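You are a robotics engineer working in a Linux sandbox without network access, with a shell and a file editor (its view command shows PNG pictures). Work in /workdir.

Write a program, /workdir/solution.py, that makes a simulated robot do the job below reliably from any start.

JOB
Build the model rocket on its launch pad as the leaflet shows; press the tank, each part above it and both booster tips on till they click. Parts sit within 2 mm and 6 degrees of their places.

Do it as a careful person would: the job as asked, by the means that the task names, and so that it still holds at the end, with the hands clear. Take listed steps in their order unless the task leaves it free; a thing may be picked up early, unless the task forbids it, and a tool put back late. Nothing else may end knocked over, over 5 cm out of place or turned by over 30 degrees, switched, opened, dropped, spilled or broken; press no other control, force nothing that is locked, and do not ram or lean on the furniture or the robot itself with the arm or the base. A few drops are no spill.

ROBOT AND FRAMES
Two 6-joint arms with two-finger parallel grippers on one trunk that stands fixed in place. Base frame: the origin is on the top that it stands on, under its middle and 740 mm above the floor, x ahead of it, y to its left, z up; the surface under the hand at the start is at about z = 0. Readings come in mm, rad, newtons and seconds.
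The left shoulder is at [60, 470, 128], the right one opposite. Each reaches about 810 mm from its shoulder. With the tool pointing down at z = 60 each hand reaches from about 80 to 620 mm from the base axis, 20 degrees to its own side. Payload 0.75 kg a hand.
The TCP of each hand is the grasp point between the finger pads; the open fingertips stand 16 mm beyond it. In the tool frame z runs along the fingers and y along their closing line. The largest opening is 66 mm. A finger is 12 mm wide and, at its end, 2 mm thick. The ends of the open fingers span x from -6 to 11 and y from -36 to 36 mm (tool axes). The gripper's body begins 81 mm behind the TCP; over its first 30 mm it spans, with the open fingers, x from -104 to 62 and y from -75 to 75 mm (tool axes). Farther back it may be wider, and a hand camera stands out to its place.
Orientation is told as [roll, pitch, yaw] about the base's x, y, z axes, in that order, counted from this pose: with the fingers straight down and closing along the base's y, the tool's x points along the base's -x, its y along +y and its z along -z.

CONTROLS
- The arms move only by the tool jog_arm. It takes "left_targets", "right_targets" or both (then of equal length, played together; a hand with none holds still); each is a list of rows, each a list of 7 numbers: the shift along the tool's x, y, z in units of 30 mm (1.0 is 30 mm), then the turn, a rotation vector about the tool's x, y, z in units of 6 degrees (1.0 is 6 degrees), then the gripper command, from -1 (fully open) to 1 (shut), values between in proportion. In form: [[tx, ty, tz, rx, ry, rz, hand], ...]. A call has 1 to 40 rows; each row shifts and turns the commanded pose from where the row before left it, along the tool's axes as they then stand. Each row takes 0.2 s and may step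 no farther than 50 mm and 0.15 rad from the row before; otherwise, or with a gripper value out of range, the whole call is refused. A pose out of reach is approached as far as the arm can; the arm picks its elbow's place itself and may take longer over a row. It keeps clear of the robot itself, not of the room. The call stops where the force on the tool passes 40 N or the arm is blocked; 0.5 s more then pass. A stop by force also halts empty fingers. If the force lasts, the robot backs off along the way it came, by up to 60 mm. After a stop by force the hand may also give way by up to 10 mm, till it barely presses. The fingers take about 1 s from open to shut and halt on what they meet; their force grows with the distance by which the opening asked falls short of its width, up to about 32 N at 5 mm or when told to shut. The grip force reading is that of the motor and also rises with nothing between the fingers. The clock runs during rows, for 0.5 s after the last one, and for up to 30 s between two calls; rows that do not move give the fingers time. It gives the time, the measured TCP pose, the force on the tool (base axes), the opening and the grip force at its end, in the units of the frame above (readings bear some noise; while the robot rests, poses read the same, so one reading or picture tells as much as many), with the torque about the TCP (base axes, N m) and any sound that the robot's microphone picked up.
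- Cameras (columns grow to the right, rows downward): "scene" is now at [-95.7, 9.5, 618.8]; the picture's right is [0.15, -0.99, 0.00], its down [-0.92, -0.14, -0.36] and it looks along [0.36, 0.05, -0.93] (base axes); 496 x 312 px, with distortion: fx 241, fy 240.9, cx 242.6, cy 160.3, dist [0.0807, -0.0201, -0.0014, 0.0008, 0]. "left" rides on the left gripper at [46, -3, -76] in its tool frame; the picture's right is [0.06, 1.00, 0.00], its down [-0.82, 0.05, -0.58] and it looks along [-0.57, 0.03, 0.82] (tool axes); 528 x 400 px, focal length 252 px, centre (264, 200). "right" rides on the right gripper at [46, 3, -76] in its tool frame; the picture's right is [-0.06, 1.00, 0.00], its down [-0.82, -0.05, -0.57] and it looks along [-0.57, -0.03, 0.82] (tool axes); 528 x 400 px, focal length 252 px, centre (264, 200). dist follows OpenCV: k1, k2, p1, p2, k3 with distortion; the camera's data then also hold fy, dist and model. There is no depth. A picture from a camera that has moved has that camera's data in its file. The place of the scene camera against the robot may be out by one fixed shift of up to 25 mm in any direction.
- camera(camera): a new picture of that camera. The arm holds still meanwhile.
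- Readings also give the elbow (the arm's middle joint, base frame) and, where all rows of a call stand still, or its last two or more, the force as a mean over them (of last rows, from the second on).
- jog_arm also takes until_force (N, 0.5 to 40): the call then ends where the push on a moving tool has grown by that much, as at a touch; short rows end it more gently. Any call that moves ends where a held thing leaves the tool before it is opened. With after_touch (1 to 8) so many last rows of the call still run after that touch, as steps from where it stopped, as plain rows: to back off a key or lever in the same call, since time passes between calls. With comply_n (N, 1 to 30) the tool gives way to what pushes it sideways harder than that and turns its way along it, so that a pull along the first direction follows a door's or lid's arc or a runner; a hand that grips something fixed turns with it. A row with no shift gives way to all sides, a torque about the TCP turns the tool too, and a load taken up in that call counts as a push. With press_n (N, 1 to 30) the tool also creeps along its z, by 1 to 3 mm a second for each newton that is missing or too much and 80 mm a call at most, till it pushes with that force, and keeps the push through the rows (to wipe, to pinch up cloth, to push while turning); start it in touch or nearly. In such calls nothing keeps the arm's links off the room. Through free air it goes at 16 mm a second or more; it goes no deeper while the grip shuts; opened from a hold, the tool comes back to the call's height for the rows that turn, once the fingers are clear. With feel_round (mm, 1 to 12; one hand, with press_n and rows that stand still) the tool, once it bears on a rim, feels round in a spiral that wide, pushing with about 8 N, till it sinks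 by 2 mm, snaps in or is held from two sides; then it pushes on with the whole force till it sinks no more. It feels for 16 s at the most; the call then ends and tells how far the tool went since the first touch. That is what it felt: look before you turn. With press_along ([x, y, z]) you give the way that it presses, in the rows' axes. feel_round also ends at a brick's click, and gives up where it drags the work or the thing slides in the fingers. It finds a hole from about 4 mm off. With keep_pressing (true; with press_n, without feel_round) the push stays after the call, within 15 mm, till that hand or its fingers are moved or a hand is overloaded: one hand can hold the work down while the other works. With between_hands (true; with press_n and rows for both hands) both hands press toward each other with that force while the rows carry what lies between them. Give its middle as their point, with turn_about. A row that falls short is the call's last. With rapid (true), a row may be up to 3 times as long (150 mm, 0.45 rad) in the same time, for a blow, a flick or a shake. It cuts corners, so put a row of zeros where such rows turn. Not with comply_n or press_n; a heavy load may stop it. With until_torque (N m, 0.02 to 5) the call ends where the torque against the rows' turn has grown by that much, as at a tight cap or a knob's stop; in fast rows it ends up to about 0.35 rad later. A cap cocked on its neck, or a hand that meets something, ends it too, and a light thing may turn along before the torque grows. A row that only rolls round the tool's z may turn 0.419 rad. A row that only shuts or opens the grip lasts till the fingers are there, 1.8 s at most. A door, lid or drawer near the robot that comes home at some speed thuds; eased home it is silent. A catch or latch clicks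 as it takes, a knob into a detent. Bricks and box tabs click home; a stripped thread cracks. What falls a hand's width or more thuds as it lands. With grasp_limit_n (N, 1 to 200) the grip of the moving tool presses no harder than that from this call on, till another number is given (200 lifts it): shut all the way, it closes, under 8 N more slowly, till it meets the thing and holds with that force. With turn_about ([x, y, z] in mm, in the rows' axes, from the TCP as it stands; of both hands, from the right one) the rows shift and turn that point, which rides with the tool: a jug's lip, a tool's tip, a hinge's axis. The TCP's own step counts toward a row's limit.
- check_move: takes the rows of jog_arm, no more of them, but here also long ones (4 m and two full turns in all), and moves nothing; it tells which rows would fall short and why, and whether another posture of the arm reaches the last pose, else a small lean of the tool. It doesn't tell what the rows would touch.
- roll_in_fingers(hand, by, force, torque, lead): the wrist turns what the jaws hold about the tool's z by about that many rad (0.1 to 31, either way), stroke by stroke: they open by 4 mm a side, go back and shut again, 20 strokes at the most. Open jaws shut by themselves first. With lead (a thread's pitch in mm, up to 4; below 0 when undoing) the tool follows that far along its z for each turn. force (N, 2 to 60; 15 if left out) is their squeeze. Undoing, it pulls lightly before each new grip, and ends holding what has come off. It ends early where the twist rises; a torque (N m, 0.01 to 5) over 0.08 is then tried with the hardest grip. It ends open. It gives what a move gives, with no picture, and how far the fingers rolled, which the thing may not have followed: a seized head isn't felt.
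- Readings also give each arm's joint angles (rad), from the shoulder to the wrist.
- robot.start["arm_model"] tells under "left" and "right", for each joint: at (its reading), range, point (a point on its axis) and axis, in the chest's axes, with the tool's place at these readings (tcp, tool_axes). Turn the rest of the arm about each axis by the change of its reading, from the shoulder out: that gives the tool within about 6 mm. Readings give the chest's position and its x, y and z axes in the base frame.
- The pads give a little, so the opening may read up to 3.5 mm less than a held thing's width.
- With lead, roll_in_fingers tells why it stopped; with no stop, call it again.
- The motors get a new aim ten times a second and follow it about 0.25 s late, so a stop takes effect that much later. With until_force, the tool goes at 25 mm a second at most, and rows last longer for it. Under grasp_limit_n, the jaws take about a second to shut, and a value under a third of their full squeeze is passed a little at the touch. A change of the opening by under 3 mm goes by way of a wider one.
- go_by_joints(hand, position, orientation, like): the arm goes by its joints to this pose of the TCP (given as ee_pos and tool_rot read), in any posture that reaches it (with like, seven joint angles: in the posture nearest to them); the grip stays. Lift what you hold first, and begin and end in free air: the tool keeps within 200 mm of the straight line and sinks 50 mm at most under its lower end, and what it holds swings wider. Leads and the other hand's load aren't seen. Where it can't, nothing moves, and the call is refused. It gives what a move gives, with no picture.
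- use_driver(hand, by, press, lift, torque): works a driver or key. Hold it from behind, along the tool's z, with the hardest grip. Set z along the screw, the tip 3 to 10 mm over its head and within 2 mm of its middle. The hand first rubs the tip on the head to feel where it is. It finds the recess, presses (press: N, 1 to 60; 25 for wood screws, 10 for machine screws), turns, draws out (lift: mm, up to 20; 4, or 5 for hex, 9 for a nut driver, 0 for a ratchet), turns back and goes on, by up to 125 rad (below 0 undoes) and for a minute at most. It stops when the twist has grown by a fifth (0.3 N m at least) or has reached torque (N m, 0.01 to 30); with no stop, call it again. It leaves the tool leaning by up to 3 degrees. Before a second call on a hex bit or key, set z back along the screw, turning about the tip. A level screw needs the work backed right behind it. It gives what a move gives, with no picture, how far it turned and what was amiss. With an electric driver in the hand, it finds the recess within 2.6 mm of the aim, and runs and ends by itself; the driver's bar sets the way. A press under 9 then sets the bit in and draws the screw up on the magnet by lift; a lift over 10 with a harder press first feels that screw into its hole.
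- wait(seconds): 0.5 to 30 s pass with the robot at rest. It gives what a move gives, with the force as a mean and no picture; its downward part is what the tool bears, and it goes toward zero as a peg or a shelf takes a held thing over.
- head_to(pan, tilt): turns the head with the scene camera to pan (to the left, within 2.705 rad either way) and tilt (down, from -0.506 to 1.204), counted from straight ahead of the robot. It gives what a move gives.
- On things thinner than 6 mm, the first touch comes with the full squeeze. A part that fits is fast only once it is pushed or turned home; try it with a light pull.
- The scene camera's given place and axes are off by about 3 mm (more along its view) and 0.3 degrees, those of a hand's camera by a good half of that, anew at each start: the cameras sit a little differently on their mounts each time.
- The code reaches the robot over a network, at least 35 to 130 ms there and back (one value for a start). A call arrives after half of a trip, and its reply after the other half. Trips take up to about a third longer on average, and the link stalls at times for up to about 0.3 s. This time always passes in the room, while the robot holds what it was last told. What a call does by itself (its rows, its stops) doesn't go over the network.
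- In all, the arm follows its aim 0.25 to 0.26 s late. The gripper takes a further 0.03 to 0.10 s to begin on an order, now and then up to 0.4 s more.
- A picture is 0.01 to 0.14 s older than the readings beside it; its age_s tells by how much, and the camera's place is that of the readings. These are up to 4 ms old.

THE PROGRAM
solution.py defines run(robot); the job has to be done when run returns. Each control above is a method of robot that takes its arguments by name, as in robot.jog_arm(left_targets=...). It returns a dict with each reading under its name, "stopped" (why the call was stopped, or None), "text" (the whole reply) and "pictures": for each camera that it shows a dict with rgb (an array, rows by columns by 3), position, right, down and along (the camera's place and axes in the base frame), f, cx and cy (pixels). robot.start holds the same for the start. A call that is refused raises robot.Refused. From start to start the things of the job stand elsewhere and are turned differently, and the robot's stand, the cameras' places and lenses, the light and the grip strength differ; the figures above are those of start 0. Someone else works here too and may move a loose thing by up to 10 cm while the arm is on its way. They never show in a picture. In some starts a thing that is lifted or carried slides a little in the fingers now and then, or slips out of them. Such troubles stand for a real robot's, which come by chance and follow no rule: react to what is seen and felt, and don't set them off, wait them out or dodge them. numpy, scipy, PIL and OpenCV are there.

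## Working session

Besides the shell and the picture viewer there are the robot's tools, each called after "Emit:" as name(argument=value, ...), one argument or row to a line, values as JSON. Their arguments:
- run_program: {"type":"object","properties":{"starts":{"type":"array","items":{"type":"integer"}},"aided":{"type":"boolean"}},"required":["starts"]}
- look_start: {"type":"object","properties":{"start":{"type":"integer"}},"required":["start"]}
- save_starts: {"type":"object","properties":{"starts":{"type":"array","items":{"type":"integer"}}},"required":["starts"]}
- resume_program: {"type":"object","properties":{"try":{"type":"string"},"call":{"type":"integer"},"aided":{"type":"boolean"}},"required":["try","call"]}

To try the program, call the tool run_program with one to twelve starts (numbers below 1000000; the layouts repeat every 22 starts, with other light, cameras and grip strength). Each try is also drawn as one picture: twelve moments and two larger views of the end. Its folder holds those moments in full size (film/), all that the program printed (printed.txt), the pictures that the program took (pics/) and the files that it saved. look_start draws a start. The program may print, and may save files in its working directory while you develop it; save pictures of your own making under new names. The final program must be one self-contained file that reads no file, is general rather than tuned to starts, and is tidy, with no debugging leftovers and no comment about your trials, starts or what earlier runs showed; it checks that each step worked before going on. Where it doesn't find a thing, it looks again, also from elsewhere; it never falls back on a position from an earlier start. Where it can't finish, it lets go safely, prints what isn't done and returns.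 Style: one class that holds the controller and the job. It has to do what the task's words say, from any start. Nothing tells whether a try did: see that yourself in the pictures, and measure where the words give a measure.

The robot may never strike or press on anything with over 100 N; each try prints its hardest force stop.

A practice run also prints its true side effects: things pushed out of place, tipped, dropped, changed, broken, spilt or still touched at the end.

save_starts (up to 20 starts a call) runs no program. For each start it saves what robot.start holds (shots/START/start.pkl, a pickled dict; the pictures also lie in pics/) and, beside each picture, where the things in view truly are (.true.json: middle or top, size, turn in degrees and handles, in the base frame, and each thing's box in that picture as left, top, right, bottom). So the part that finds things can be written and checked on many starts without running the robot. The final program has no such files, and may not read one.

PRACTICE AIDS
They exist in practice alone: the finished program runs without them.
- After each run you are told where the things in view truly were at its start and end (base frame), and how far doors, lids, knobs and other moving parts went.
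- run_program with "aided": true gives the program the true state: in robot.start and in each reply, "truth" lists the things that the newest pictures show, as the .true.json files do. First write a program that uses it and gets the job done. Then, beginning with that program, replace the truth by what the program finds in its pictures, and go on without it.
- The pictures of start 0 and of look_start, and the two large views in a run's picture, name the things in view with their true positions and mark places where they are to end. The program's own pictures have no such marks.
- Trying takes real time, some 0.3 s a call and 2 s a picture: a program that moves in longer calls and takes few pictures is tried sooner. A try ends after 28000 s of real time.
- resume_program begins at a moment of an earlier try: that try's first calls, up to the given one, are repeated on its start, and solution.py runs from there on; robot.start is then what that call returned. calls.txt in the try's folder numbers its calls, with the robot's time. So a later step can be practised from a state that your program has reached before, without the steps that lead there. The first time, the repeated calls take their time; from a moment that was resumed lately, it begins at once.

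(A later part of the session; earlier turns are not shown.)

Emit:
run_program(
  starts=[15413,176,178,180,182,185,187,190,192,197],
)

```text
start 15413: the program ran to its end; ended at 948 s after 778 calls; force stops 0; side effects: none; picture: runs/042_start15413/film.png
truly, at the start (base frame, mm): launch pad middle [234.0, 47.0, 18.0], turned -36.0 degrees; tail section middle [-2.0, -147.0, 36.0], turned 16.0 degrees; fin middle [69.0, 279.0, 32.0], turned -32.0 degrees; fin middle [45.0, 240.0, 32.0], turned -32.0 degrees; fin middle [21.0, 201.0, 32.0], turned -32.0 degrees; fin middle [-3.0, 162.0, 32.0], turned -32.0 degrees; booster middle [168.0, 245.0, 48.0], turned -162.0 degrees; booster middle [264.0, 230.0, 48.0], turned -149.0 degrees; fuel tank middle [178.0, -229.0, 34.0], turned 125.0 degrees; booster tip middle [236.0, -135.0, 15.0], turned 6.0 degrees; booster tip middle [315.0, 219.0, 15.0], turned 175.0 degrees; stage adapter middle [292.0, -270.0, 16.0], turned -44.0 degrees; upper stage middle [124.0, -131.0, 25.0], turned 12.0 degrees; nose cone middle [83.0, -206.0, 24.0], turned 133.0 degrees; leaflet middle [485.0, 25.0, 133.0], turned -90.0 degrees; booster stand middle [244.0, 345.0, 18.0], turned -90.0 degrees
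truly, at the end (base frame, mm): launch pad middle [264.0, 115.0, 18.0], turned -40.0 degrees; tail section middle [264.0, 115.0, 52.0], turned 140.0 degrees; fin middle [268.0, 73.0, 49.0], turned -85.0 degrees; fin middle [306.0, 119.0, 49.0], turned 5.0 degrees; fin middle [222.0, 111.0, 49.0], turned -175.0 degrees; fin middle [261.0, 157.0, 49.0], turned 95.0 degrees; booster middle [295.0, 90.0, 78.0], turned 72.0 degrees; booster middle [233.0, 142.0, 78.0], turned -140.0 degrees; fuel tank middle [264.0, 115.0, 110.0], turned -40.0 degrees; booster tip middle [295.0, 90.0, 133.0], turned 38.0 degrees; booster tip middle [234.0, 141.0, 134.0], turned -162.0 degrees; stage adapter middle [264.0, 115.0, 150.0], turned 128.0 degrees; upper stage middle [264.0, 115.0, 181.0], turned 48.0 degrees; nose cone middle [264.0, 115.0, 220.0], turned 155.0 degrees; booster stand middle [244.0, 345.0, 18.0], turned -90.0 degrees; fin rack middle [35.0, 230.0, 8.0], turned -122.0 degrees
Setback: the tail stands otherwise than was planned for.
Setback: the tail is not where it was.
Setback: the booster stands otherwise than was planned for.
The rocket is built.

start 176: the program ran to its end; ended at 1824 s after 1197 calls; force stops 1, the hardest at 46 N; side effects: none; picture: runs/042_start176/film.png
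truly, at the start (base frame, mm): launch pad middle [139.0, -16.0, 18.0], turned -91.0 degrees; tail section middle [155.0, -255.0, 36.0], turned -50.0 degrees; fin middle [77.0, 248.0, 32.0], turned -1.0 degrees; fin middle [76.0, 202.0, 32.0], turned -1.0 degrees; fin middle [76.0, 156.0, 32.0], turned -1.0 degrees; fin middle [75.0, 110.0, 32.0], turned -1.0 degrees; booster middle [252.0, 135.0, 48.0], turned 26.0 degrees; booster middle [-43.0, 296.0, 48.0], turned -6.0 degrees; fuel tank middle [27.0, -206.0, 34.0], turned -91.0 degrees; booster tip middle [317.0, 248.0, 15.0], turned -132.0 degrees; booster tip middle [318.0, 155.0, 15.0], turned -142.0 degrees; stage adapter middle [305.0, -47.0, 16.0], turned -56.0 degrees; upper stage middle [243.0, -130.0, 25.0], turned 90.0 degrees; nose cone middle [167.0, -378.0, 24.0], turned 14.0 degrees; leaflet middle [489.0, 85.0, 133.0], turned -91.0 degrees; booster stand middle [244.0, 245.0, 18.0], turned -90.0 degrees
truly, at the end (base frame, mm): launch pad middle [73.0, -21.0, 18.0], turned -108.0 degrees; tail section middle [73.0, -21.0, 52.0], turned 72.0 degrees; fin middle [54.0, 16.0, 49.0], turned 117.0 degrees; fin middle [36.0, -41.0, 49.0], turned -150.0 degrees; booster middle [61.0, -60.0, 78.0], turned 128.0 degrees; booster middle [86.0, 17.0, 78.0], turned -54.0 degrees; fuel tank middle [73.0, -21.0, 110.0], turned -108.0 degrees; booster tip middle [86.0, 17.0, 133.0], turned 161.0 degrees; booster tip middle [60.0, -60.0, 133.0], turned 104.0 degrees; stage adapter middle [182.0, -122.0, 18.0], turned 172.0 degrees; upper stage middle [371.0, 64.0, 19.0], turned -159.0 degrees; nose cone middle [167.0, -378.0, 24.0], turned 14.0 degrees; booster stand middle [244.0, 245.0, 18.0], turned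 -90.0 degrees; fin rack middle [75.0, 188.0, 8.0], turned -91.0 degrees
Setback: the tail is not where it was.
Setback: the tail stands otherwise than was planned for.
Setback: the fin stands otherwise than was planned for.
Setback: the booster does not go on.
Setback: the booster stands otherwise than was planned for.
Setback: the adapter stands otherwise than was planned for.
Setback: the adapter is not where it was.
Setback: the adapter is not where it was.
Setback: the adapter is not where it was.
Setback: the adapter is not where it was.
Setback: the adapter is not where it was.
Setback: the adapter is not where it was.
Setback: the right arm stopped short.
Setback: the adapter stands otherwise than was planned for.
Setback: the adapter is not where it was.
Setback: the adapter stands otherwise than was planned for.
Setback: the right arm stopped short.
Setback: the right arm stopped short.
Setback: the adapter stands otherwise than was planned for.
Setback: the adapter stands otherwise than was planned for.
Not done: adapter, upper stage, nose.

start 178: the program ran to its end; ended at 1110 s after 893 calls; force stops 0; side effects: none; picture: runs/042_start178/film.png
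truly, at the start (base frame, mm): launch pad middle [174.0, -51.0, 18.0], turned -96.0 degrees; tail section middle [313.0, -161.0, 36.0], turned -151.0 degrees; fin middle [103.0, 220.0, 32.0], turned 1.0 degrees; fin middle [104.0, 174.0, 32.0], turned 1.0 degrees; fin middle [105.0, 128.0, 32.0], turned 1.0 degrees; fin middle [106.0, 82.0, 32.0], turned 1.0 degrees; booster middle [3.0, 189.0, 48.0], turned 84.0 degrees; booster middle [288.0, 99.0, 48.0], turned 73.0 degrees; fuel tank middle [161.0, -220.0, 34.0], turned -65.0 degrees; booster tip middle [176.0, 199.0, 15.0], turned 76.0 degrees; booster tip middle [158.0, 362.0, 15.0], turned -159.0 degrees; stage adapter middle [307.0, -244.0, 16.0], turned -173.0 degrees; upper stage middle [313.0, -57.0, 25.0], turned 0.0 degrees; nose cone middle [271.0, -381.0, 24.0], turned 174.0 degrees; booster stand middle [244.0, 245.0, 18.0], turned -90.0 degrees; leaflet middle [469.0, 26.0, 133.0], turned -92.0 degrees
truly, at the end (base frame, mm): launch pad middle [173.0, -51.0, 18.0], turned -96.0 degrees; tail section middle [174.0, -51.0, 52.0], turned -96.0 degrees; fin middle [147.0, -18.0, 49.0], turned 129.0 degrees; fin middle [141.0, -77.0, 49.0], turned -142.0 degrees; booster middle [169.0, -91.0, 78.0], turned -3.0 degrees; booster middle [178.0, -10.0, 78.0], turned 35.0 degrees; fuel tank middle [174.0, -51.0, 110.0], turned -96.0 degrees; booster tip middle [178.0, -11.0, 134.0], turned 40.0 degrees; booster tip middle [169.0, -91.0, 133.0], turned 90.0 degrees; stage adapter middle [174.0, -51.0, 150.0], turned -87.0 degrees; upper stage middle [173.0, -51.0, 181.0], turned 35.0 degrees; nose cone middle [173.0, -50.0, 220.0], turned 130.0 degrees; booster stand middle [244.0, 245.0, 18.0],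 turned -90.0 degrees; fin rack middle [103.0, 155.0, 8.0], turned -89.0 degrees
Setback: the fin stands otherwise than was planned for.
Setback: the fin stands otherwise than was planned for.
Setback: the booster stands otherwise than was planned for.
Setback: the upper stage is not where it was.
The rocket is built.

start 180: the program ran to its end; ended at 1305 s after 1023 calls; force stops 0; side effects: none; picture: runs/042_start180/film.png
truly, at the start (base frame, mm): launch pad middle [149.0, 23.0, 18.0], turned -94.0 degrees; tail section middle [-41.0, -156.0, 36.0], turned -94.0 degrees; fin middle [41.0, 311.0, 32.0], turned 6.0 degrees; fin middle [46.0, 265.0, 32.0], turned 6.0 degrees; fin middle [51.0, 220.0, 32.0], turned 6.0 degrees; fin middle [56.0, 174.0, 32.0], turned 6.0 degrees; booster middle [244.0, 161.0, 48.0], turned 45.0 degrees; booster middle [300.0, 17.0, 48.0], turned 102.0 degrees; fuel tank middle [-11.0, -332.0, 34.0], turned 147.0 degrees; booster tip middle [302.0, -38.0, 15.0], turned 139.0 degrees; booster tip middle [304.0, 257.0, 15.0], turned -170.0 degrees; stage adapter middle [141.0, -120.0, 16.0], turned -106.0 degrees; upper stage middle [392.0, -252.0, 25.0], turned -53.0 degrees; nose cone middle [106.0, -202.0, 24.0], turned -129.0 degrees; leaflet middle [447.0, 65.0, 133.0], turned -91.0 degrees; booster stand middle [194.0, 295.0, 18.0], turned -90.0 degrees
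truly, at the end (base frame, mm): launch pad middle [149.0, 22.0, 18.0], turned -95.0 degrees; tail section middle [149.0, 21.0, 52.0], turned -95.0 degrees; fin middle [122.0, 53.0, 49.0], turned 130.0 degrees; fin middle [117.0, -6.0, 49.0], turned -140.0 degrees; booster middle [146.0, -19.0, 78.0], turned -16.0 degrees; booster middle [152.0, 61.0, 78.0], turned 30.0 degrees; fuel tank middle [149.0, 21.0, 110.0], turned -95.0 degrees; booster tip middle [146.0, -19.0, 133.0], turned 157.0 degrees; booster tip middle [152.0, 61.0, 133.0], turned 100.0 degrees; stage adapter middle [149.0, 21.0, 150.0], turned -90.0 degrees; upper stage middle [149.0, 21.0, 181.0], turned -14.0 degrees; nose cone middle [149.0, 21.0, 220.0], turned 147.0 degrees; booster stand middle [194.0, 295.0, 18.0], turned -90.0 degrees; fin rack middle [47.0, 253.0, 8.0], turned -84.0 degrees
Setback: the fin stands otherwise than was planned for.
Setback: the fin stands otherwise than was planned for.
Setback: the fin stands otherwise than was planned for.
Setback: the fin stands otherwise than was planned for.
Setback: the booster stands otherwise than was planned for.
Setback: the booster is not to be seen.
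Setback: the booster stands otherwise than was planned for.
Setback: the tip stands otherwise than was planned for.
The rocket is built.

start 182: the program ran to its end; ended at 1218 s after 1001 calls; force stops 0; side effects: none; picture: runs/042_start182/film.png
truly, at the start (base frame, mm): launch pad middle [148.0, -90.0, 18.0], turned -98.0 degrees; tail section middle [-81.0, -295.0, 36.0], turned -87.0 degrees; fin middle [65.0, 230.0, 32.0], turned -2.0 degrees; fin middle [63.0, 184.0, 32.0], turned -2.0 degrees; fin middle [62.0, 138.0, 32.0], turned -2.0 degrees; fin middle [60.0, 92.0, 32.0], turned -2.0 degrees; booster middle [280.0, 72.0, 48.0], turned -117.0 degrees; booster middle [377.0, 188.0, 48.0], turned 85.0 degrees; fuel tank middle [-46.0, -162.0, 34.0], turned -63.0 degrees; booster tip middle [299.0, -178.0, 15.0], turned 164.0 degrees; booster tip middle [147.0, 64.0, 15.0], turned -91.0 degrees; stage adapter middle [139.0, -241.0, 16.0], turned -165.0 degrees; upper stage middle [324.0, -423.0, 25.0], turned 177.0 degrees; nose cone middle [245.0, -395.0, 24.0], turned -10.0 degrees; leaflet middle [439.0, -125.0, 133.0], turned -92.0 degrees; booster stand middle [194.0, 195.0, 18.0], turned -90.0 degrees
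truly, at the end (base frame, mm): launch pad middle [148.0, -91.0, 18.0], turned -98.0 degrees; tail section middle [148.0, -91.0, 52.0], turned -98.0 degrees; fin middle [181.0, -65.0, 49.0], turned 37.0 degrees; fin middle [114.0, -116.0, 49.0], turned -143.0 degrees; fin middle [174.0, -124.0, 49.0], turned -52.0 degrees; fin middle [122.0, -58.0, 49.0], turned 127.0 degrees; booster middle [142.0, -131.0, 78.0], turned -113.0 degrees; booster middle [153.0, -51.0, 78.0], turned -2.0 degrees; fuel tank middle [148.0, -91.0, 110.0], turned -98.0 degrees; booster tip middle [142.0, -131.0, 133.0], turned -174.0 degrees; booster tip middle [153.0, -51.0, 133.0], turned -68.0 degrees; stage adapter middle [148.0, -91.0, 150.0], turned -127.0 degrees; upper stage middle [148.0, -91.0, 181.0], turned -102.0 degrees; nose cone middle [148.0, -91.0, 220.0], turned -23.0 degrees; booster stand middle [194.0, 195.0, 18.0], turned -90.0 degrees; leaflet middle [439.0, -125.0, 133.0], turned -92.0 degrees
Setback: the fin stands otherwise than was planned for.
Setback: the fin stands otherwise than was planned for.
Setback: the booster stands otherwise than was planned for.
Setback: the nose stands otherwise than was planned for.
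The rocket is built.

start 185: the program ran to its end; ended at 1312 s after 1026 calls; force stops 0; side effects: none; picture: runs/042_start185/film.png
truly, at the start (base frame, mm): launch pad middle [172.0, -17.0, 18.0], turned -92.0 degrees; tail section middle [121.0, -146.0, 36.0], turned -137.0 degrees; fin middle [125.0, 264.0, 32.0], turned 0.0 degrees; fin middle [125.0, 218.0, 32.0], turned 0.0 degrees; fin middle [125.0, 172.0, 32.0], turned 0.0 degrees; fin middle [125.0, 126.0, 32.0], turned 0.0 degrees; booster middle [219.0, 101.0, 48.0], turned 126.0 degrees; booster middle [93.0, 360.0, 48.0], turned 122.0 degrees; fuel tank middle [64.0, -261.0, 34.0], turned 32.0 degrees; booster tip middle [298.0, -38.0, 15.0], turned 48.0 degrees; booster tip middle [42.0, 109.0, 15.0], turned -128.0 degrees; stage adapter middle [243.0, -178.0, 16.0], turned -16.0 degrees; upper stage middle [309.0, 81.0, 25.0], turned 11.0 degrees; nose cone middle [232.0, -390.0, 24.0], turned 95.0 degrees; booster stand middle [244.0, 245.0, 18.0], turned -90.0 degrees; leaflet middle [455.0, 62.0, 133.0], turned -91.0 degrees
truly, at the end (base frame, mm): launch pad middle [172.0, -18.0, 18.0], turned -93.0 degrees; tail section middle [172.0, -19.0, 52.0], turned -92.0 degrees; fin middle [141.0, -47.0, 49.0], turned -137.0 degrees; fin middle [143.0, 12.0, 49.0], turned 133.0 degrees; booster middle [170.0, -59.0, 78.0], turned 135.0 degrees; booster middle [174.0, 22.0, 78.0], turned -67.0 degrees; fuel tank middle [172.0, -19.0, 110.0], turned 87.0 degrees; booster tip middle [170.0, -58.0, 133.0], turned 136.0 degrees; booster tip middle [174.0, 22.0, 133.0], turned -144.0 degrees; stage adapter middle [172.0, -19.0, 150.0], turned -46.0 degrees;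 upper stage middle [172.0, -19.0, 181.0], turned -46.0 degrees; nose cone middle [172.0, -19.0, 220.0], turned 93.0 degrees; booster stand middle [244.0, 245.0, 18.0], turned -90.0 degrees; fin rack middle [123.0, 199.0, 8.0], turned -90.0 degrees
Setback: the tail is not where it was.
Setback: the tank stands otherwise than was planned for.
Setback: the tip is not where it was.
Setback: the tip is not where it was.
Setback: the tip is not where it was.
Setback: the tip is not where it was.
Setback: the tip does not go on.
Setback: the tip is not where it was.
Setback: the tip is not where it was.
Setback: the tip stands otherwise than was planned for.
Setback: the upper stage stands otherwise than was planned for.
The rocket is built.

start 187: the program ran to its end; ended at 960 s after 810 calls; force stops 0; side effects: none; picture: runs/042_start187/film.png
truly, at the start (base frame, mm): launch pad middle [163.0, 22.0, 18.0], turned -106.0 degrees; tail section middle [308.0, -100.0, 36.0], turned 86.0 degrees; fin middle [140.0, 330.0, 32.0], turned 5.0 degrees; fin middle [144.0, 284.0, 32.0], turned 5.0 degrees; fin middle [148.0, 238.0, 32.0], turned 5.0 degrees; fin middle [152.0, 192.0, 32.0], turned 5.0 degrees; booster middle [280.0, 440.0, 48.0], turned -41.0 degrees; booster middle [316.0, 351.0, 48.0], turned 13.0 degrees; fuel tank middle [81.0, -136.0, 34.0], turned 15.0 degrees; booster tip middle [323.0, 149.0, 15.0], turned -36.0 degrees; booster tip middle [52.0, 259.0, 15.0], turned -85.0 degrees; stage adapter middle [313.0, 27.0, 16.0], turned -123.0 degrees; upper stage middle [230.0, -166.0, 25.0], turned -65.0 degrees; nose cone middle [294.0, -188.0, 24.0], turned 2.0 degrees; booster stand middle [244.0, 295.0, 18.0], turned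 -90.0 degrees; fin rack middle [145.0, 261.0, 8.0], turned -85.0 degrees
truly, at the end (base frame, mm): launch pad middle [162.0, 25.0, 18.0], turned -106.0 degrees; tail section middle [162.0, 25.0, 52.0], turned 74.0 degrees; fin middle [142.0, 62.0, 49.0], turned 119.0 degrees; fin middle [125.0, 5.0, 49.0], turned -151.0 degrees; booster middle [151.0, -14.0, 78.0], turned -136.0 degrees; booster middle [174.0, 64.0, 78.0], turned 109.0 degrees; fuel tank middle [162.0, 25.0, 110.0], turned 74.0 degrees; booster tip middle [174.0, 64.0, 133.0], turned -98.0 degrees; booster tip middle [151.0, -14.0, 133.0], turned -81.0 degrees; stage adapter middle [162.0, 25.0, 150.0], turned -89.0 degrees; upper stage middle [162.0, 25.0, 181.0], turned -51.0 degrees; nose cone middle [162.0, 25.0, 220.0], turned 31.0 degrees; booster stand middle [244.0, 295.0, 18.0], turned -90.0 degrees; fin rack middle [144.0, 267.0, 8.0], turned -84.0 degrees
Setback: the fin stands otherwise than was planned for.
Setback: the fingers did not get the fin.
Setback: the tank is not where it was.
Setback: the booster stands otherwise than was planned for.
The rocket is built.

start 190: the program ran to its end; ended at 1019 s after 848 calls; force stops 0; side effects: none; picture: runs/042_start190/film.png
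truly, at the start (base frame, mm): launch pad middle [223.0, -5.0, 18.0], turned 37.0 degrees; tail section middle [57.0, -130.0, 36.0], turned -163.0 degrees; fin middle [114.0, 337.0, 32.0], turned 0.0 degrees; fin middle [114.0, 291.0, 32.0], turned 0.0 degrees; fin middle [114.0, 245.0, 32.0], turned 0.0 degrees; fin middle [115.0, 199.0, 32.0], turned 0.0 degrees; booster middle [372.0, 410.0, 48.0], turned 146.0 degrees; booster middle [300.0, 454.0, 48.0], turned -74.0 degrees; fuel tank middle [168.0, -182.0, 34.0], turned -15.0 degrees; booster tip middle [70.0, 63.0, 15.0], turned -68.0 degrees; booster tip middle [-21.0, 229.0, 15.0], turned 17.0 degrees; stage adapter middle [230.0, -290.0, 16.0], turned 118.0 degrees; upper stage middle [428.0, -223.0, 25.0], turned 170.0 degrees; nose cone middle [319.0, -247.0, 24.0], turned 129.0 degrees; leaflet middle [465.0, 132.0, 133.0], turned -82.0 degrees; booster stand middle [244.0, 345.0, 18.0], turned -90.0 degrees
truly, at the end (base frame, mm): launch pad middle [223.0, -4.0, 18.0], turned 37.0 degrees; tail section middle [223.0, -4.0, 52.0], turned 37.0 degrees; fin middle [228.0, 38.0, 49.0], turned 82.0 degrees; fin middle [181.0, 1.0, 49.0], turned 173.0 degrees; fin middle [218.0, -46.0, 49.0], turned -96.0 degrees; fin middle [264.0, -10.0, 49.0], turned -8.0 degrees; booster middle [190.0, -29.0, 78.0], turned -96.0 degrees; booster middle [255.0, 21.0, 78.0], turned -37.0 degrees; fuel tank middle [223.0, -4.0, 110.0], turned 37.0 degrees; booster tip middle [190.0, -29.0, 133.0], turned -75.0 degrees; booster tip middle [255.0, 21.0, 133.0], turned -167.0 degrees; stage adapter middle [223.0, -4.0, 150.0], turned 123.0 degrees; upper stage middle [223.0, -4.0, 181.0], turned -148.0 degrees;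 nose cone middle [223.0, -4.0, 220.0], turned 153.0 degrees; booster stand middle [244.0, 345.0, 18.0], turned -90.0 degrees; fin rack middle [113.0, 273.0, 8.0], turned -90.0 degrees
Setback: the tail stands otherwise than was planned for.
Setback: the fin stands otherwise than was planned for.
Setback: the fin stands otherwise than was planned for.
Setback: the booster stands otherwise than was planned for.
Setback: the tip is not where it was.
The rocket is built.

start 192: the program ran to its end; ended at 879 s after 787 calls; force stops 0; side effects: none; picture: runs/042_start192/film.png
truly, at the start (base frame, mm): launch pad middle [174.0, -15.0, 18.0], turned -87.0 degrees; tail section middle [209.0, -300.0, 36.0], turned 12.0 degrees; fin middle [100.0, 249.0, 32.0], turned -12.0 degrees; fin middle [90.0, 204.0, 32.0], turned -12.0 degrees; fin middle [81.0, 159.0, 32.0], turned -12.0 degrees; fin middle [72.0, 114.0, 32.0], turned -12.0 degrees; booster middle [185.0, 324.0, 48.0], turned -176.0 degrees; booster middle [114.0, 356.0, 48.0], turned 37.0 degrees; fuel tank middle [228.0, -399.0, 34.0], turned -14.0 degrees; booster tip middle [86.0, -224.0, 15.0], turned 26.0 degrees; booster tip middle [404.0, 259.0, 15.0], turned 120.0 degrees; stage adapter middle [1.0, -96.0, 16.0], turned -81.0 degrees; upper stage middle [357.0, -318.0, 25.0], turned -121.0 degrees; nose cone middle [217.0, -200.0, 24.0], turned 17.0 degrees; leaflet middle [449.0, -17.0, 133.0], turned -74.0 degrees; booster stand middle [244.0, 245.0, 18.0], turned -90.0 degrees
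truly, at the end (base frame, mm): launch pad middle [174.0, -17.0, 18.0], turned -88.0 degrees; tail section middle [174.0, -18.0, 52.0], turned 92.0 degrees; fin middle [204.0, -46.0, 49.0], turned -43.0 degrees; fin middle [202.0, 13.0, 49.0], turned 47.0 degrees; fin middle [143.0, 11.0, 49.0], turned 137.0 degrees; fin middle [145.0, -48.0, 49.0], turned -133.0 degrees; booster middle [175.0, -58.0, 78.0], turned -168.0 degrees; booster middle [171.0, 23.0, 78.0], turned -150.0 degrees; fuel tank middle [174.0, -18.0, 110.0], turned -87.0 degrees; booster tip middle [175.0, -58.0, 133.0], turned 33.0 degrees; booster tip middle [171.0, 23.0, 133.0], turned -43.0 degrees; stage adapter middle [174.0, -18.0, 150.0], turned -97.0 degrees; upper stage middle [174.0, -18.0, 181.0], turned -71.0 degrees; nose cone middle [174.0, -18.0, 220.0], turned 35.0 degrees; booster stand middle [243.0, 244.0, 18.0], turned -90.0 degrees; fin rack middle [86.0, 194.0, 8.0], turned -102.0 degrees
Setback: the booster stands otherwise than was planned for.
The rocket is built.

start 197: the program ran to its end; ended at 1035 s after 839 calls; force stops 0; side effects: none; picture: runs/042_start197/film.png
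truly, at the start (base frame, mm): launch pad middle [167.0, -35.0, 18.0], turned -87.0 degrees; tail section middle [135.0, -234.0, 36.0], turned 43.0 degrees; fin middle [62.0, 274.0, 32.0], turned -14.0 degrees; fin middle [51.0, 229.0, 32.0], turned -14.0 degrees; fin middle [40.0, 185.0, 32.0], turned -14.0 degrees; fin middle [28.0, 140.0, 32.0], turned -14.0 degrees; booster middle [278.0, 63.0, 48.0], turned 109.0 degrees; booster middle [193.0, 74.0, 48.0], turned -26.0 degrees; fuel tank middle [255.0, -240.0, 34.0], turned 73.0 degrees; booster tip middle [315.0, 153.0, 15.0], turned 50.0 degrees; booster tip middle [343.0, 43.0, 15.0], turned -141.0 degrees; stage adapter middle [18.0, -135.0, 16.0], turned -118.0 degrees; upper stage middle [266.0, -347.0, 25.0], turned 104.0 degrees; nose cone middle [30.0, -332.0, 24.0], turned -43.0 degrees; leaflet middle [488.0, -84.0, 133.0], turned -86.0 degrees; booster stand middle [244.0, 245.0, 18.0], turned -90.0 degrees
truly, at the end (base frame, mm): launch pad middle [167.0, -36.0, 18.0], turned -87.0 degrees; tail section middle [167.0, -36.0, 52.0], turned -87.0 degrees; fin middle [138.0, -67.0, 49.0], turned -132.0 degrees; fin middle [135.0, -8.0, 49.0], turned 138.0 degrees; booster middle [165.0, 4.0, 78.0], turned 140.0 degrees; booster middle [169.0, -76.0, 78.0], turned 8.0 degrees; fuel tank middle [167.0, -36.0, 110.0], turned 93.0 degrees; booster tip middle [165.0, 4.0, 133.0], turned 10.0 degrees; booster tip middle [169.0, -76.0, 133.0], turned -167.0 degrees; stage adapter middle [167.0, -36.0, 150.0], turned 142.0 degrees; upper stage middle [167.0, -36.0, 181.0], turned 156.0 degrees; nose cone middle [167.0, -36.0, 220.0], turned 35.0 degrees; booster stand middle [244.0, 245.0, 18.0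], turned -90.0 degrees; fin rack middle [46.0, 217.0, 8.0], turned -104.0 degrees
Setback: the tail is not where it was.
Setback: the tail stands otherwise than was planned for.
Setback: the fin stands otherwise than was planned for.
Setback: the booster stands otherwise than was planned for.
The rocket is built.
```

```bash
cd /workdir; awk '/step 10 adapter/{p=1} p' runs/042_start176/trace.txt | grep -vE "settle|check_move" | cut -c1-200 | head -75; echo; awk '/step 8 tip/{p=1} /step 10/{p=0} p' runs/042_start185/trace.txt | grep -E "locate . tip|plan|Setback|DROP" | cut -c1-180 | head -50
```

```text
[838 t1100] ==== step 10 adapter cpu 86
[841 t1105] plan adapter right cost 0.6 at [300. -46.   0.] lean 0  0.3s
[844 t1110]   locate r adapter True [304.3 -41.9  15.3] tilt 0 az 0 yaw 1 moved 6.1 inn [ 4.4  4.2 -2.3 -0.2  0.3  0.6] 0.74/180/1.00 best 0.74 0.1s
[848 t1114]   locate r adapter True [303.9 -42.4  15.3] tilt 0 az 0 yaw 1 moved 0.7 inn [-0.9 -0.8  0.6 -0.1  0.3 -0.3] 0.81/180/1.00 best 0.81 0.1s
[851 t1116]   locate r adapter True [303.8 -42.4  15.4] tilt 0 az 0 yaw 1 moved 0.1 inn [-0.5 -0.1  0.4 -0.2  0.1  0.2] 0.78/170/1.00 best 0.78 0.1s
[858 t1126]  DROP adapter [ 140. -180.  115.]
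[859 t1127] ! jog_arm None ['heard: thud']
[862 t1131] Setback: dropped on purpose.
[866 t1137]  seek adapter lost [ 148. -185.   16.] -> [ 189. -124.   16.] yaw 0
[866 t1137] plan adapter right cost 0.8 at [ 189. -124.    0.] lean 0  0.4s
[869 t1142]   locate r adapter True [ 189.2 -120.1   17.8] tilt 155 az 4 yaw 94 moved 32.5 inn [ 0.   0.   2.4 -0.3 18.4  0. ] 29 29 42 43 42 49 47 47 46 41 38 39 42 76 79 78 80 79 80 best 0.80 1.2s
[869 t1142] Setback: the adapter stands otherwise than was planned for.
[872 t1148] plan adapter right cost 23.8 at [ 183. -121.   32.] lean 120 regrip 0.9s
[875 t1153]   locate r adapter True [ 183.9 -118.9   15.6] tilt 178 az 50 yaw 29 moved 1.8 inn [ 0.   0.   0.1  1.3 -1.  -0. ] 51 31 30 31 00 59 58 60 55 58 37 54 45 61 61 60 63 61 59 64 64 78 77 78 7
[877 t1159] plan adapter right cost 26.0 at [ 184. -119.   31.] lean 130 regrip 1.2s
[880 t1165]   locate r adapter True [ 189.5 -119.4   17.7] tilt 156 az 13 yaw 104 moved 1.8 inn [ 0.   0.   2.3 -8.3 17.9 -0.1] 78 29 00 00 43 49 49 51 44 41 49 40 42 80 79 80 80 best 0.80 1.2s
[884 t1171]   locate r adapter True [ 184.  -120.2   14.8] tilt 178 az 159 yaw 46 moved 2.0 inn [ 0.   0.  -1.   0.7  1.7  0. ] 42 25 30 29 29 47 44 49 41 37 47 42 38 64 46 62 65 50 67 49 66 75 75 75 
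[884 t1171] Setback: the adapter is not where it was.
[887 t1177] plan adapter right cost 26.7 at [ 184. -120.   30.] lean 140 regrip 1.3s
[890 t1182]   locate r adapter True [ 183.7 -119.    15.9] tilt 179 az 71 yaw 75 moved 1.7 inn [ 0.   0.   0.6  1.4 -0.5  0. ] 78 30 30 00 00 58 57 57 57 42 53 36 46 59 59 58 60 57 61 56 60 78 78 78 7
[892 t1189] plan adapter right cost 26.7 at [ 184. -119.   31.] lean 140 regrip 1.3s
[895 t1194]   locate r adapter True [ 188.9 -123.3   18.1] tilt 156 az -31 yaw 59 moved 1.0 inn [ 0.   0.   2.7 13.1 15.   0.1] 77 28 28 00 00 45 49 49 41 50 39 44 40 80 80 79 79 79 74 80 best 0.80 1.
[899 t1200]   locate r adapter True [ 184.2 -121.1   14.8] tilt 178 az 179 yaw -90 moved 2.5 inn [ 0.   0.  -1.1 -0.   1.6 -0. ] 44 30 27 29 30 45 44 46 41 38 51 49 35 56 66 44 66 66 65 64 64 76 76 76
[899 t1200] Setback: the adapter is not where it was.
[902 t1206] plan adapter right cost 27.0 at [ 185. -121.   30.] lean 130 regrip 1.2s
[905 t1212]   locate r adapter True [ 184.  -119.2   15.9] tilt 178 az 37 yaw 29 moved 2.3 inn [ 0.   0.   0.6  1.3 -1.7 -0. ] 77 33 33 00 00 56 56 57 55 41 49 36 49 60 59 57 57 58 60 56 58 78 77 78 7
[907 t1218] plan adapter right cost 26.7 at [ 184. -119.   31.] lean 140 regrip 1.3s
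[910 t1223]   locate r adapter True [ 189.6 -123.7   18.2] tilt 155 az -28 yaw 62 moved 1.4 inn [ 0.   0.   2.8  9.3 16.7  0. ] 78 28 28 00 00 49 48 40 51 38 52 38 41 79 78 78 81 best 0.81 1.1s
[914 t1233]   locate r adapter True [ 183.4 -120.5   15.9] tilt 179 az 127 yaw 105 moved 0.9 inn [ 0.   0.   0.7  0.9  0.7 -0. ] 33 38 37 34 31 31 27 33 36 33 32 32 31 31 31 31 34 33 33 37 67 67 67 66
[914 t1233] Setback: the adapter is not where it was.
[917 t1241] plan adapter right cost 27.1 at [ 184. -121.   31.] lean -140 regrip 1.5s
[920 t1247]   locate r adapter True [ 184.4 -118.9   16. ] tilt 178 az 36 yaw 29 moved 1.5 inn [ 0.   0.   0.8  1.4 -1.9 -0. ] 78 31 30 00 00 59 59 59 59 40 55 36 52 63 64 61 60 61 64 59 62 80 79 79 7
[922 t1253] plan adapter right cost 26.8 at [ 184. -119.   32.] lean 140 regrip 1.5s
[925 t1259]   locate r adapter True [ 191.1 -121.2   18.4] tilt 155 az -3 yaw 88 moved 1.9 inn [ 0.   0.   3.3 -3.5 19.5 -0.1] 78 28 27 27 48 48 49 43 41 51 47 41 40 81 best 0.81 1.2s
[931 t1270]   locate r adapter False [ 191.1 -121.2   18.4] tilt 155 az -3 yaw 88 moved 0.0 inn None 0.48/9/1.00  0.4s
[931 t1270] Setback: the adapter is not where it was.
[934 t1278] plan adapter right cost 24.2 at [ 185. -121.   32.] lean -110 regrip 1.0s
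[937 t1283]   locate r adapter True [ 184.2 -117.6   15.9] tilt 178 az 73 yaw 31 moved 2.8 inn [ 0.   0.   0.6  2.7 -0.8 -0. ] 50 31 35 34 34 58 58 58 41 57 38 58 57 63 61 63 61 61 58 64 64 77 76 77 7
[939 t1290] plan adapter right cost 26.9 at [ 184. -118.   31.] lean 140 regrip 1.6s
[942 t1296]   locate r adapter True [ 191.7 -123.6   18. ] tilt 154 az -23 yaw 67 moved 3.1 inn [ 0.   0.   2.5  8.8 16.   0. ] 76 28 28 28 00 51 47 43 41 42 51 40 39 80 80 80 best 0.80 1.3s
[946 t1306]   locate r adapter True [ 181.8 -120.3   15. ] tilt 178 az 159 yaw 59 moved 3.4 inn [ 0.   0.  -1.2  0.9  2.3 -0. ] 37 34 34 31 27 32 32 31 30 26 23 25 31 28 32 29 27 32 32 69 70 69 70 69 
[946 t1306] Setback: the adapter is not where it was.
[949 t1314] plan adapter right cost 27.2 at [ 182. -121.   31.] lean 140 regrip 1.6s
[952 t1320]   locate r adapter True [ 184.8 -116.7   16.3] tilt 177 az 57 yaw 120 moved 3.9 inn [ 0.   0.   1.3  2.8 -1.8  0. ] 77 31 32 00 29 60 60 60 60 52 56 49 36 62 64 62 61 63 63 63 61 78 78 78 
[954 t1326] plan adapter right cost 26.9 at [ 184. -117.   32.] lean 140 regrip 1.4s
[957 t1332]   locate r adapter True [ 193.7 -122.1   17.6] tilt 155 az -3 yaw 88 moved 5.2 inn [ 0.   0.   2.  -3.3 19.7 -0.1] 77 28 28 28 28 43 50 52 50 52 41 40 55 81 best 0.81 1.1s
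[963 t1343]   locate r adapter False [ 193.7 -122.1   17.6] tilt 155 az -3 yaw 88 moved 0.0 inn None 78 39 31 35 26 25 26 27 33 42 37 22 36 28 37 35 34 29  1.1s
[963 t1343] Setback: the adapter is not where it was.
[966 t1352] plan adapter right cost 23.3 at [ 187. -122.   32.] lean -90 regrip 0.9s
[969 t1357]   locate r adapter True [ 184.5 -115.3   16.1] tilt 176 az 58 yaw 72 moved 6.5 inn [ 0.   0.   0.9  3.7 -2.3 -0. ] 52 32 32 32 32 60 61 59 45 59 58 61 59 65 66 65 66 65 64 63 60 77 77 77 7
[971 t1363] plan adapter right cost 26.9 at [ 184. -116.   32.] lean -140 regrip 1.3s
[974 t1372]   locate r adapter True [ 183.5 -120.1   16.2] tilt 179 az 85 yaw 66 moved 4.2 inn [ -4.2  -6.1   1.9  -4.    4.3 -11.9] 76 40 40 00 00 60 60 60 47 60 60 37 60 44 50 59 46 42 60 51 51 76 7
[978 t1378]   locate r adapter True [ 183.5 -119.9   14.1] tilt 179 az 176 yaw 180 moved 2.2 inn [ 0.   0.  -2.1  0.   0.9 -0. ] 69 28 35 33 34 32 35 30 31 29 33 27 27 27 29 26 29 31 28 68 68 69 68 69
[979 t1385] ! jog_arm stopped in row 24 (right hand): the force on the tool passed its limit at 46 N (the readings are from after the stop); the commanded pose is now the measured one ['stopped in row
[980 t1386] Setback: the right arm stopped short.
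[983 t1392]  seek adapter vacated [ 183. -120.   14.] -> [ 195. -145.   16.] yaw 180
[983 t1392] plan adapter right cost 1.7 at [ 195. -145.    0.] lean 0  0.6s
[986 t1397]   locate r adapter True [ 190.9 -140.2   14.9] tilt 172 az 6 yaw 62 moved 31.2 inn [ 0.   0.  -1.1  0.9 -8.5  0. ] 25 44 86 00 69 58 52 59 59 57 57 32 37 65 67 64 65 67 66 67 41 78 78 78 7
[986 t1397] Setback: the adapter stands otherwise than was planned for.
[989 t1404] plan adapter right cost 25.5 at [ 189. -140.   30.] lean 130 regrip 1.1s
[992 t1410]   locate r adapter True [ 189.5 -139.3   15.4] tilt 178 az 53 yaw 105 moved 1.1 inn [ 0.   0.  -0.2  1.5 -1.2 -0. ] 75 31 28 50 50 58 59 60 54 59 55 38 49 62 62 57 62 63 65 65 65 77 77 77 
[994 t1416] plan adapter right cost 26.7 at [ 189. -140.   31.] lean -120 regrip 1.2s
[997 t1424]   locate r adapter True [ 189.3 -139.6   16.8] tilt 180 az -61 yaw 150 moved 1.4 inn [ 0.   0.   1.9 -0.4 -0.2  0. ] 80 35 34 00 00 47 61 61 61 61 60 50 61 61 55 59 59 59 62 58 53 80 80 80
[1001 t1432]   locate r adapter False [ 189.3 -139.6   16.8] tilt 180 az -61 yaw 150 moved 0.0 inn None 0.90/12/1.00  0.4s
[1001 t1432] Setback: the adapter is not where it was.
[1004 t1440] plan adapter right cost 26.7 at [ 189. -139.   32.] lean 130 regrip 1.2s
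[1007 t1446]   locate r adapter True [ 189.4 -139.    15. ] tilt 178 az 53 yaw 14 moved 1.7 inn [ 0.   0.  -0.7  1.8 -1.4 -0. ] 78 31 29 66 56 56 56 56 56 55 51 46 38 64 61 62 65 59 65 64 62 78 78 78 
[1009 t1451] plan adapter right cost 26.9 at [ 189. -139.   31.] lean 140 regrip 1.2s
[1012 t1457]   locate r adapter True [ 188.9 -139.8   14.9] tilt 177 az 21 yaw 11 moved 1.1 inn [  0.1  -1.   -0.7   1.   -3.2 -13.9] 77 28 27 88 87 58 58 58 58 59 58 58 34 66 68 66 65 64 68 67 38 78 
[1016 t1468]   locate r adapter True [ 188.9 -139.9   14.7] tilt 179 az 18 yaw 13 moved 0.5 inn [ 1.9 -0.1 -0.1 -1.1  2.9  4.3] 66 32 32 29 31 37 23 33 33 33 24 33 31 31 27 31 31 32 29 66 66 66 66 66 
[1019 t1472]   locate r adapter True [ 188.8 -140.    14.8] tilt 179 az 11 yaw 13 moved 0.2 inn [-0.2 -0.3 -0.1 -0.1  0.2 -0.4] 77 32 25 33 32 28 35 35 30 33 24 44 28 23 37 35 26 29 31 29 28 29 28 29 
[1023 t1478]  set_down adapter
[1024 t1478]   grip adapter True w 50.0 hold [1.8 0.9 2.6] axis [36.6  0. ] chg [-0.5 -0.   0.3] [-0.  -0.6  0. ] 0.79/126/0.91 0.79/125/0.91
[1024 t1478]  landing tilt 90 lean -140
[1035 t1504] Setback: the adapter needs another grip to reach its seat.

[444 t589] plan tip right cost 1.9 at [298. -41.   0.] lean 10  3.1s
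[447 t597]   locate r tip True [298.1 -38.5  14.9] tilt 0 az -0 yaw 0 moved 2.3 inn [-0.2  2.4 -0.2  0.   0.   0. ] 0.78/37/1.00 best 0.78 0.1s
[451 t601]   locate r tip True [298.1 -38.3  14.9] tilt 0 az 0 yaw -0 moved 0.2 inn [-0.1  0.4  0.2 -0.1  0.1 -0.2] 0.89/42/1.00 best 0.89 0.1s
[454 t603]   locate r tip True [298.2 -38.2  15. ] tilt 0 az 0 yaw -0 moved 0.1 inn [-0.   0.2  0.2 -0.1  0.2  0. ] 0.88/42/1.00 best 0.88 0.1s
[461 t613]  DROP tip [ 140. -270.  115.]
[465 t619] Setback: dropped on purpose.
[469 t625] plan tip right cost 1.8 at [ 155. -163.    0.] lean 10  2.2s
[472 t632]   locate r tip True [ 151.  -155.1   15.1] tilt 0 az 0 yaw 0 moved 9.3 inn [-4.3  8.6  2.5 -0.1 -0.   0.3] 64 64 45 45 49 51 49 52 50 49 best 0.64 0.5s
[476 t636]   locate r tip False [ 151.  -155.1   15.1] tilt 0 az 0 yaw 0 moved 0.0 inn None 49 48 38 38 48 37 34 44 37 37  0.4s
[476 t636] Setback: the tip is not where it was.
[480 t643] plan tip right cost 1.0 at [ 151. -155.    0.] lean 0  1.8s
[483 t650]   locate r tip True [ 151.3 -157.3   15.2] tilt 0 az 0 yaw 1 moved 2.2 inn [-1.8 -2.   2.7  0.   0.1  0.6] 70 69 69 53 52 46 55 47 53 49 52 best 0.70 0.5s
[487 t654]   locate r tip True [ 151.6 -157.6   15.4] tilt 0 az 0 yaw 2 moved 0.5 inn [ 0.2 -1.5  4.1 -0.2 -0.3  0.8] 59 58 45 37 47 43 39 42 49 40 best 0.59 0.4s
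[490 t657]   locate r tip False [ 151.6 -157.6   15.4] tilt 0 az 0 yaw 2 moved 0.0 inn None 52 53 32 46 39 37 39 46 50 41 44  0.5s
[490 t657] Setback: the tip is not where it was.
[494 t665] plan tip right cost 0.0 at [ 152. -158.    0.] lean 0  0.6s
[497 t670]   locate r tip True [ 150.4 -159.1   15.4] tilt 0 az 0 yaw 2 moved 1.8 inn [ 0.7 -3.1  1.2 -0.  -0.2  0. ] 0.82/38/0.97 best 0.82 0.1s
[501 t673]   locate r tip True [ 150.  -159.1   15.4] tilt 0 az 0 yaw 1 moved 0.5 inn [-0.7 -1.   2.3  0.  -0.2 -0.6] 68 67 51 47 41 45 47 37 46 43 best 0.68 0.5s
[504 t676]   locate r tip False [ 150.  -159.1   15.4] tilt 0 az 0 yaw 1 moved 0.0 inn None 53 52 40 42 38 38 48 45 39 40  0.5s
[504 t676] Setback: the tip is not where it was.
[508 t684] plan tip right cost 0.1 at [ 150. -159.    0.] lean 0  0.6s
[511 t690]   locate r tip True [ 150.  -159.2   15.4] tilt 0 az -0 yaw 1 moved 0.2 inn [-0.6 -0.3 -0.7  0.1  0.1 -1.1] 79 80 79 51 44 49 49 50 46 54 47 best 0.80 0.5s
[515 t694]   locate r tip True [ 149.9 -159.3   15.4] tilt 0 az -0 yaw 1 moved 0.0 inn [0.1 0.1 1.1 0.2 0.  0.4] 71 70 42 43 46 48 45 42 46 48 best 0.71 0.5s
[518 t697]   locate r tip False [ 149.9 -159.3   15.4] tilt 0 az -0 yaw 1 moved 0.0 inn None 49 49 38 42 41 47 42 43 39 40  0.5s
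[518 t697] Setback: the tip is not where it was.
[522 t706] plan tip right cost 0.1 at [ 150. -159.    1.] lean 0  0.6s
[525 t712]   locate r tip True [ 149.9 -159.3   15.4] tilt 0 az -0 yaw 2 moved 0.0 inn [-0.   0.  -0.2  0.1  0.1  0.3] 78 78 78 78 48 49 45 48 46 50 43 46 best 0.78 0.5s
[529 t716]   locate r tip True [ 149.9 -159.3   15.4] tilt 0 az -0 yaw 2 moved 0.1 inn [-0.1 -0.1  1.1  0.2 -0.   0.1] 74 73 44 44 47 39 46 45 44 47 best 0.74 0.5s
[532 t719]   locate r tip True [ 150.  -159.3   15.5] tilt 0 az -0 yaw 2 moved 0.1 inn [ 0.4 -0.1  1.3  0.   0.   0.1] 61 54 44 39 41 43 40 41 44 43 best 0.61 0.5s
[672 t864] Setback: the tip does not go on.
[677 t870] plan tip right cost 1.2 at [291. -45.   0.] lean 0  2.4s
[680 t877]   locate r tip True [305.7 -31.5  14.9] tilt 0 az 0 yaw -75 moved 19.6 inn [ 0.   0.  -0.6 -0.1 -0.1  0. ] 0.61/30/1.00 0.62/30/1.00 best 0.62 0.1s
[684 t882]   locate r tip False [305.7 -31.5  14.9] tilt 0 az 0 yaw -75 moved 0.0 inn None 0.47/24/1.00 0.48/26/1.00 0.46/25/1.00 0.48/26/1.00  0.2s
[684 t882] Setback: the tip is not where it was.
[688 t889] plan tip right cost 1.4 at [306. -31.  -0.] lean 0  2.5s
[691 t897]   locate r tip True [305.4 -31.7  14.9] tilt 0 az 0 yaw -75 moved 0.4 inn [ 0.4 -0.7 -0.5  0.  -0.1  0.2] 0.59/31/1.00 0.58/29/1.00 0.57/29/1.00 0.57/29/1.00 0.56/28/1.0
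[695 t901]   locate r tip False [305.4 -31.7  14.9] tilt 0 az 0 yaw -75 moved 0.0 inn None 0.48/26/1.00 0.49/26/1.00 0.50/26/1.00 0.49/25/1.00  0.1s
[695 t901] Setback: the tip is not where it was.
[701 t910] plan tip left cost 1.9 at [305. -32.  -0.] lean 10  2.4s
[704 t917]   locate l tip False [305.4 -31.7  14.9] tilt 0 az 0 yaw -75 moved 0.0 inn None 0.45/22/1.00 0.52/22/1.00 0.46/23/0.89  0.2s
[707 t920]   locate l tip True [302.6 -36.6  10.4] tilt 105 az -131 yaw -41 moved 16.9 inn [ 0.   0.  -2.3  0.9 -0.9  0. ] 0.47/23/1.00 0.51/26/1.00 0.54/27/1.00 0.82/69/0.99 best 
[707 t920] Setback: the tip stands otherwise than was planned for.
[710 t926] plan tip right cost 17.1 at [312. -26.  14.] lean 80 regrip 3.8s
[713 t934]   locate r tip True [302.7 -35.3  10.8] tilt 105 az -130 yaw -40 moved 1.4 inn [-0.7  2.4  0.6  0.3 -0.2  1.1] 0.90/44/1.00 best 0.90 0.1s
[715 t939] plan tip right cost 16.8 at [312. -24.  15.] lean 80 regrip 3.7s
[718 t951]   locate r tip True [302.1 -35.3  11.5] tilt 107 az -130 yaw -40 moved 1.3 inn [-1.   0.2  2.5  1.6 -0.8 -0.6] 0.83/70/0.98 best 0.83 0.1s
[722 t956]   locate r tip True [302.1 -35.2  12.2] tilt 108 az -131 yaw -40 moved 0.9 inn [ 1.1  1.2  0.8  0.7 -0.5 -0.1] 0.81/67/1.00 best 0.81 0.1s
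[725 t958]   locate r tip True [302.1 -35.2  12.1] tilt 108 az -130 yaw -40 moved 0.1 inn [ 0.4 -0.1 -0.1  0.2 -0.1 -0. ] 0.81/66/1.00 best 0.81 0.1s
[744 t984] Setback: the tip needs another grip to reach its seat.
[747 t989] plan tip right cost 1.5 at [ 132. -135.    0.] lean 10  2.1s
```

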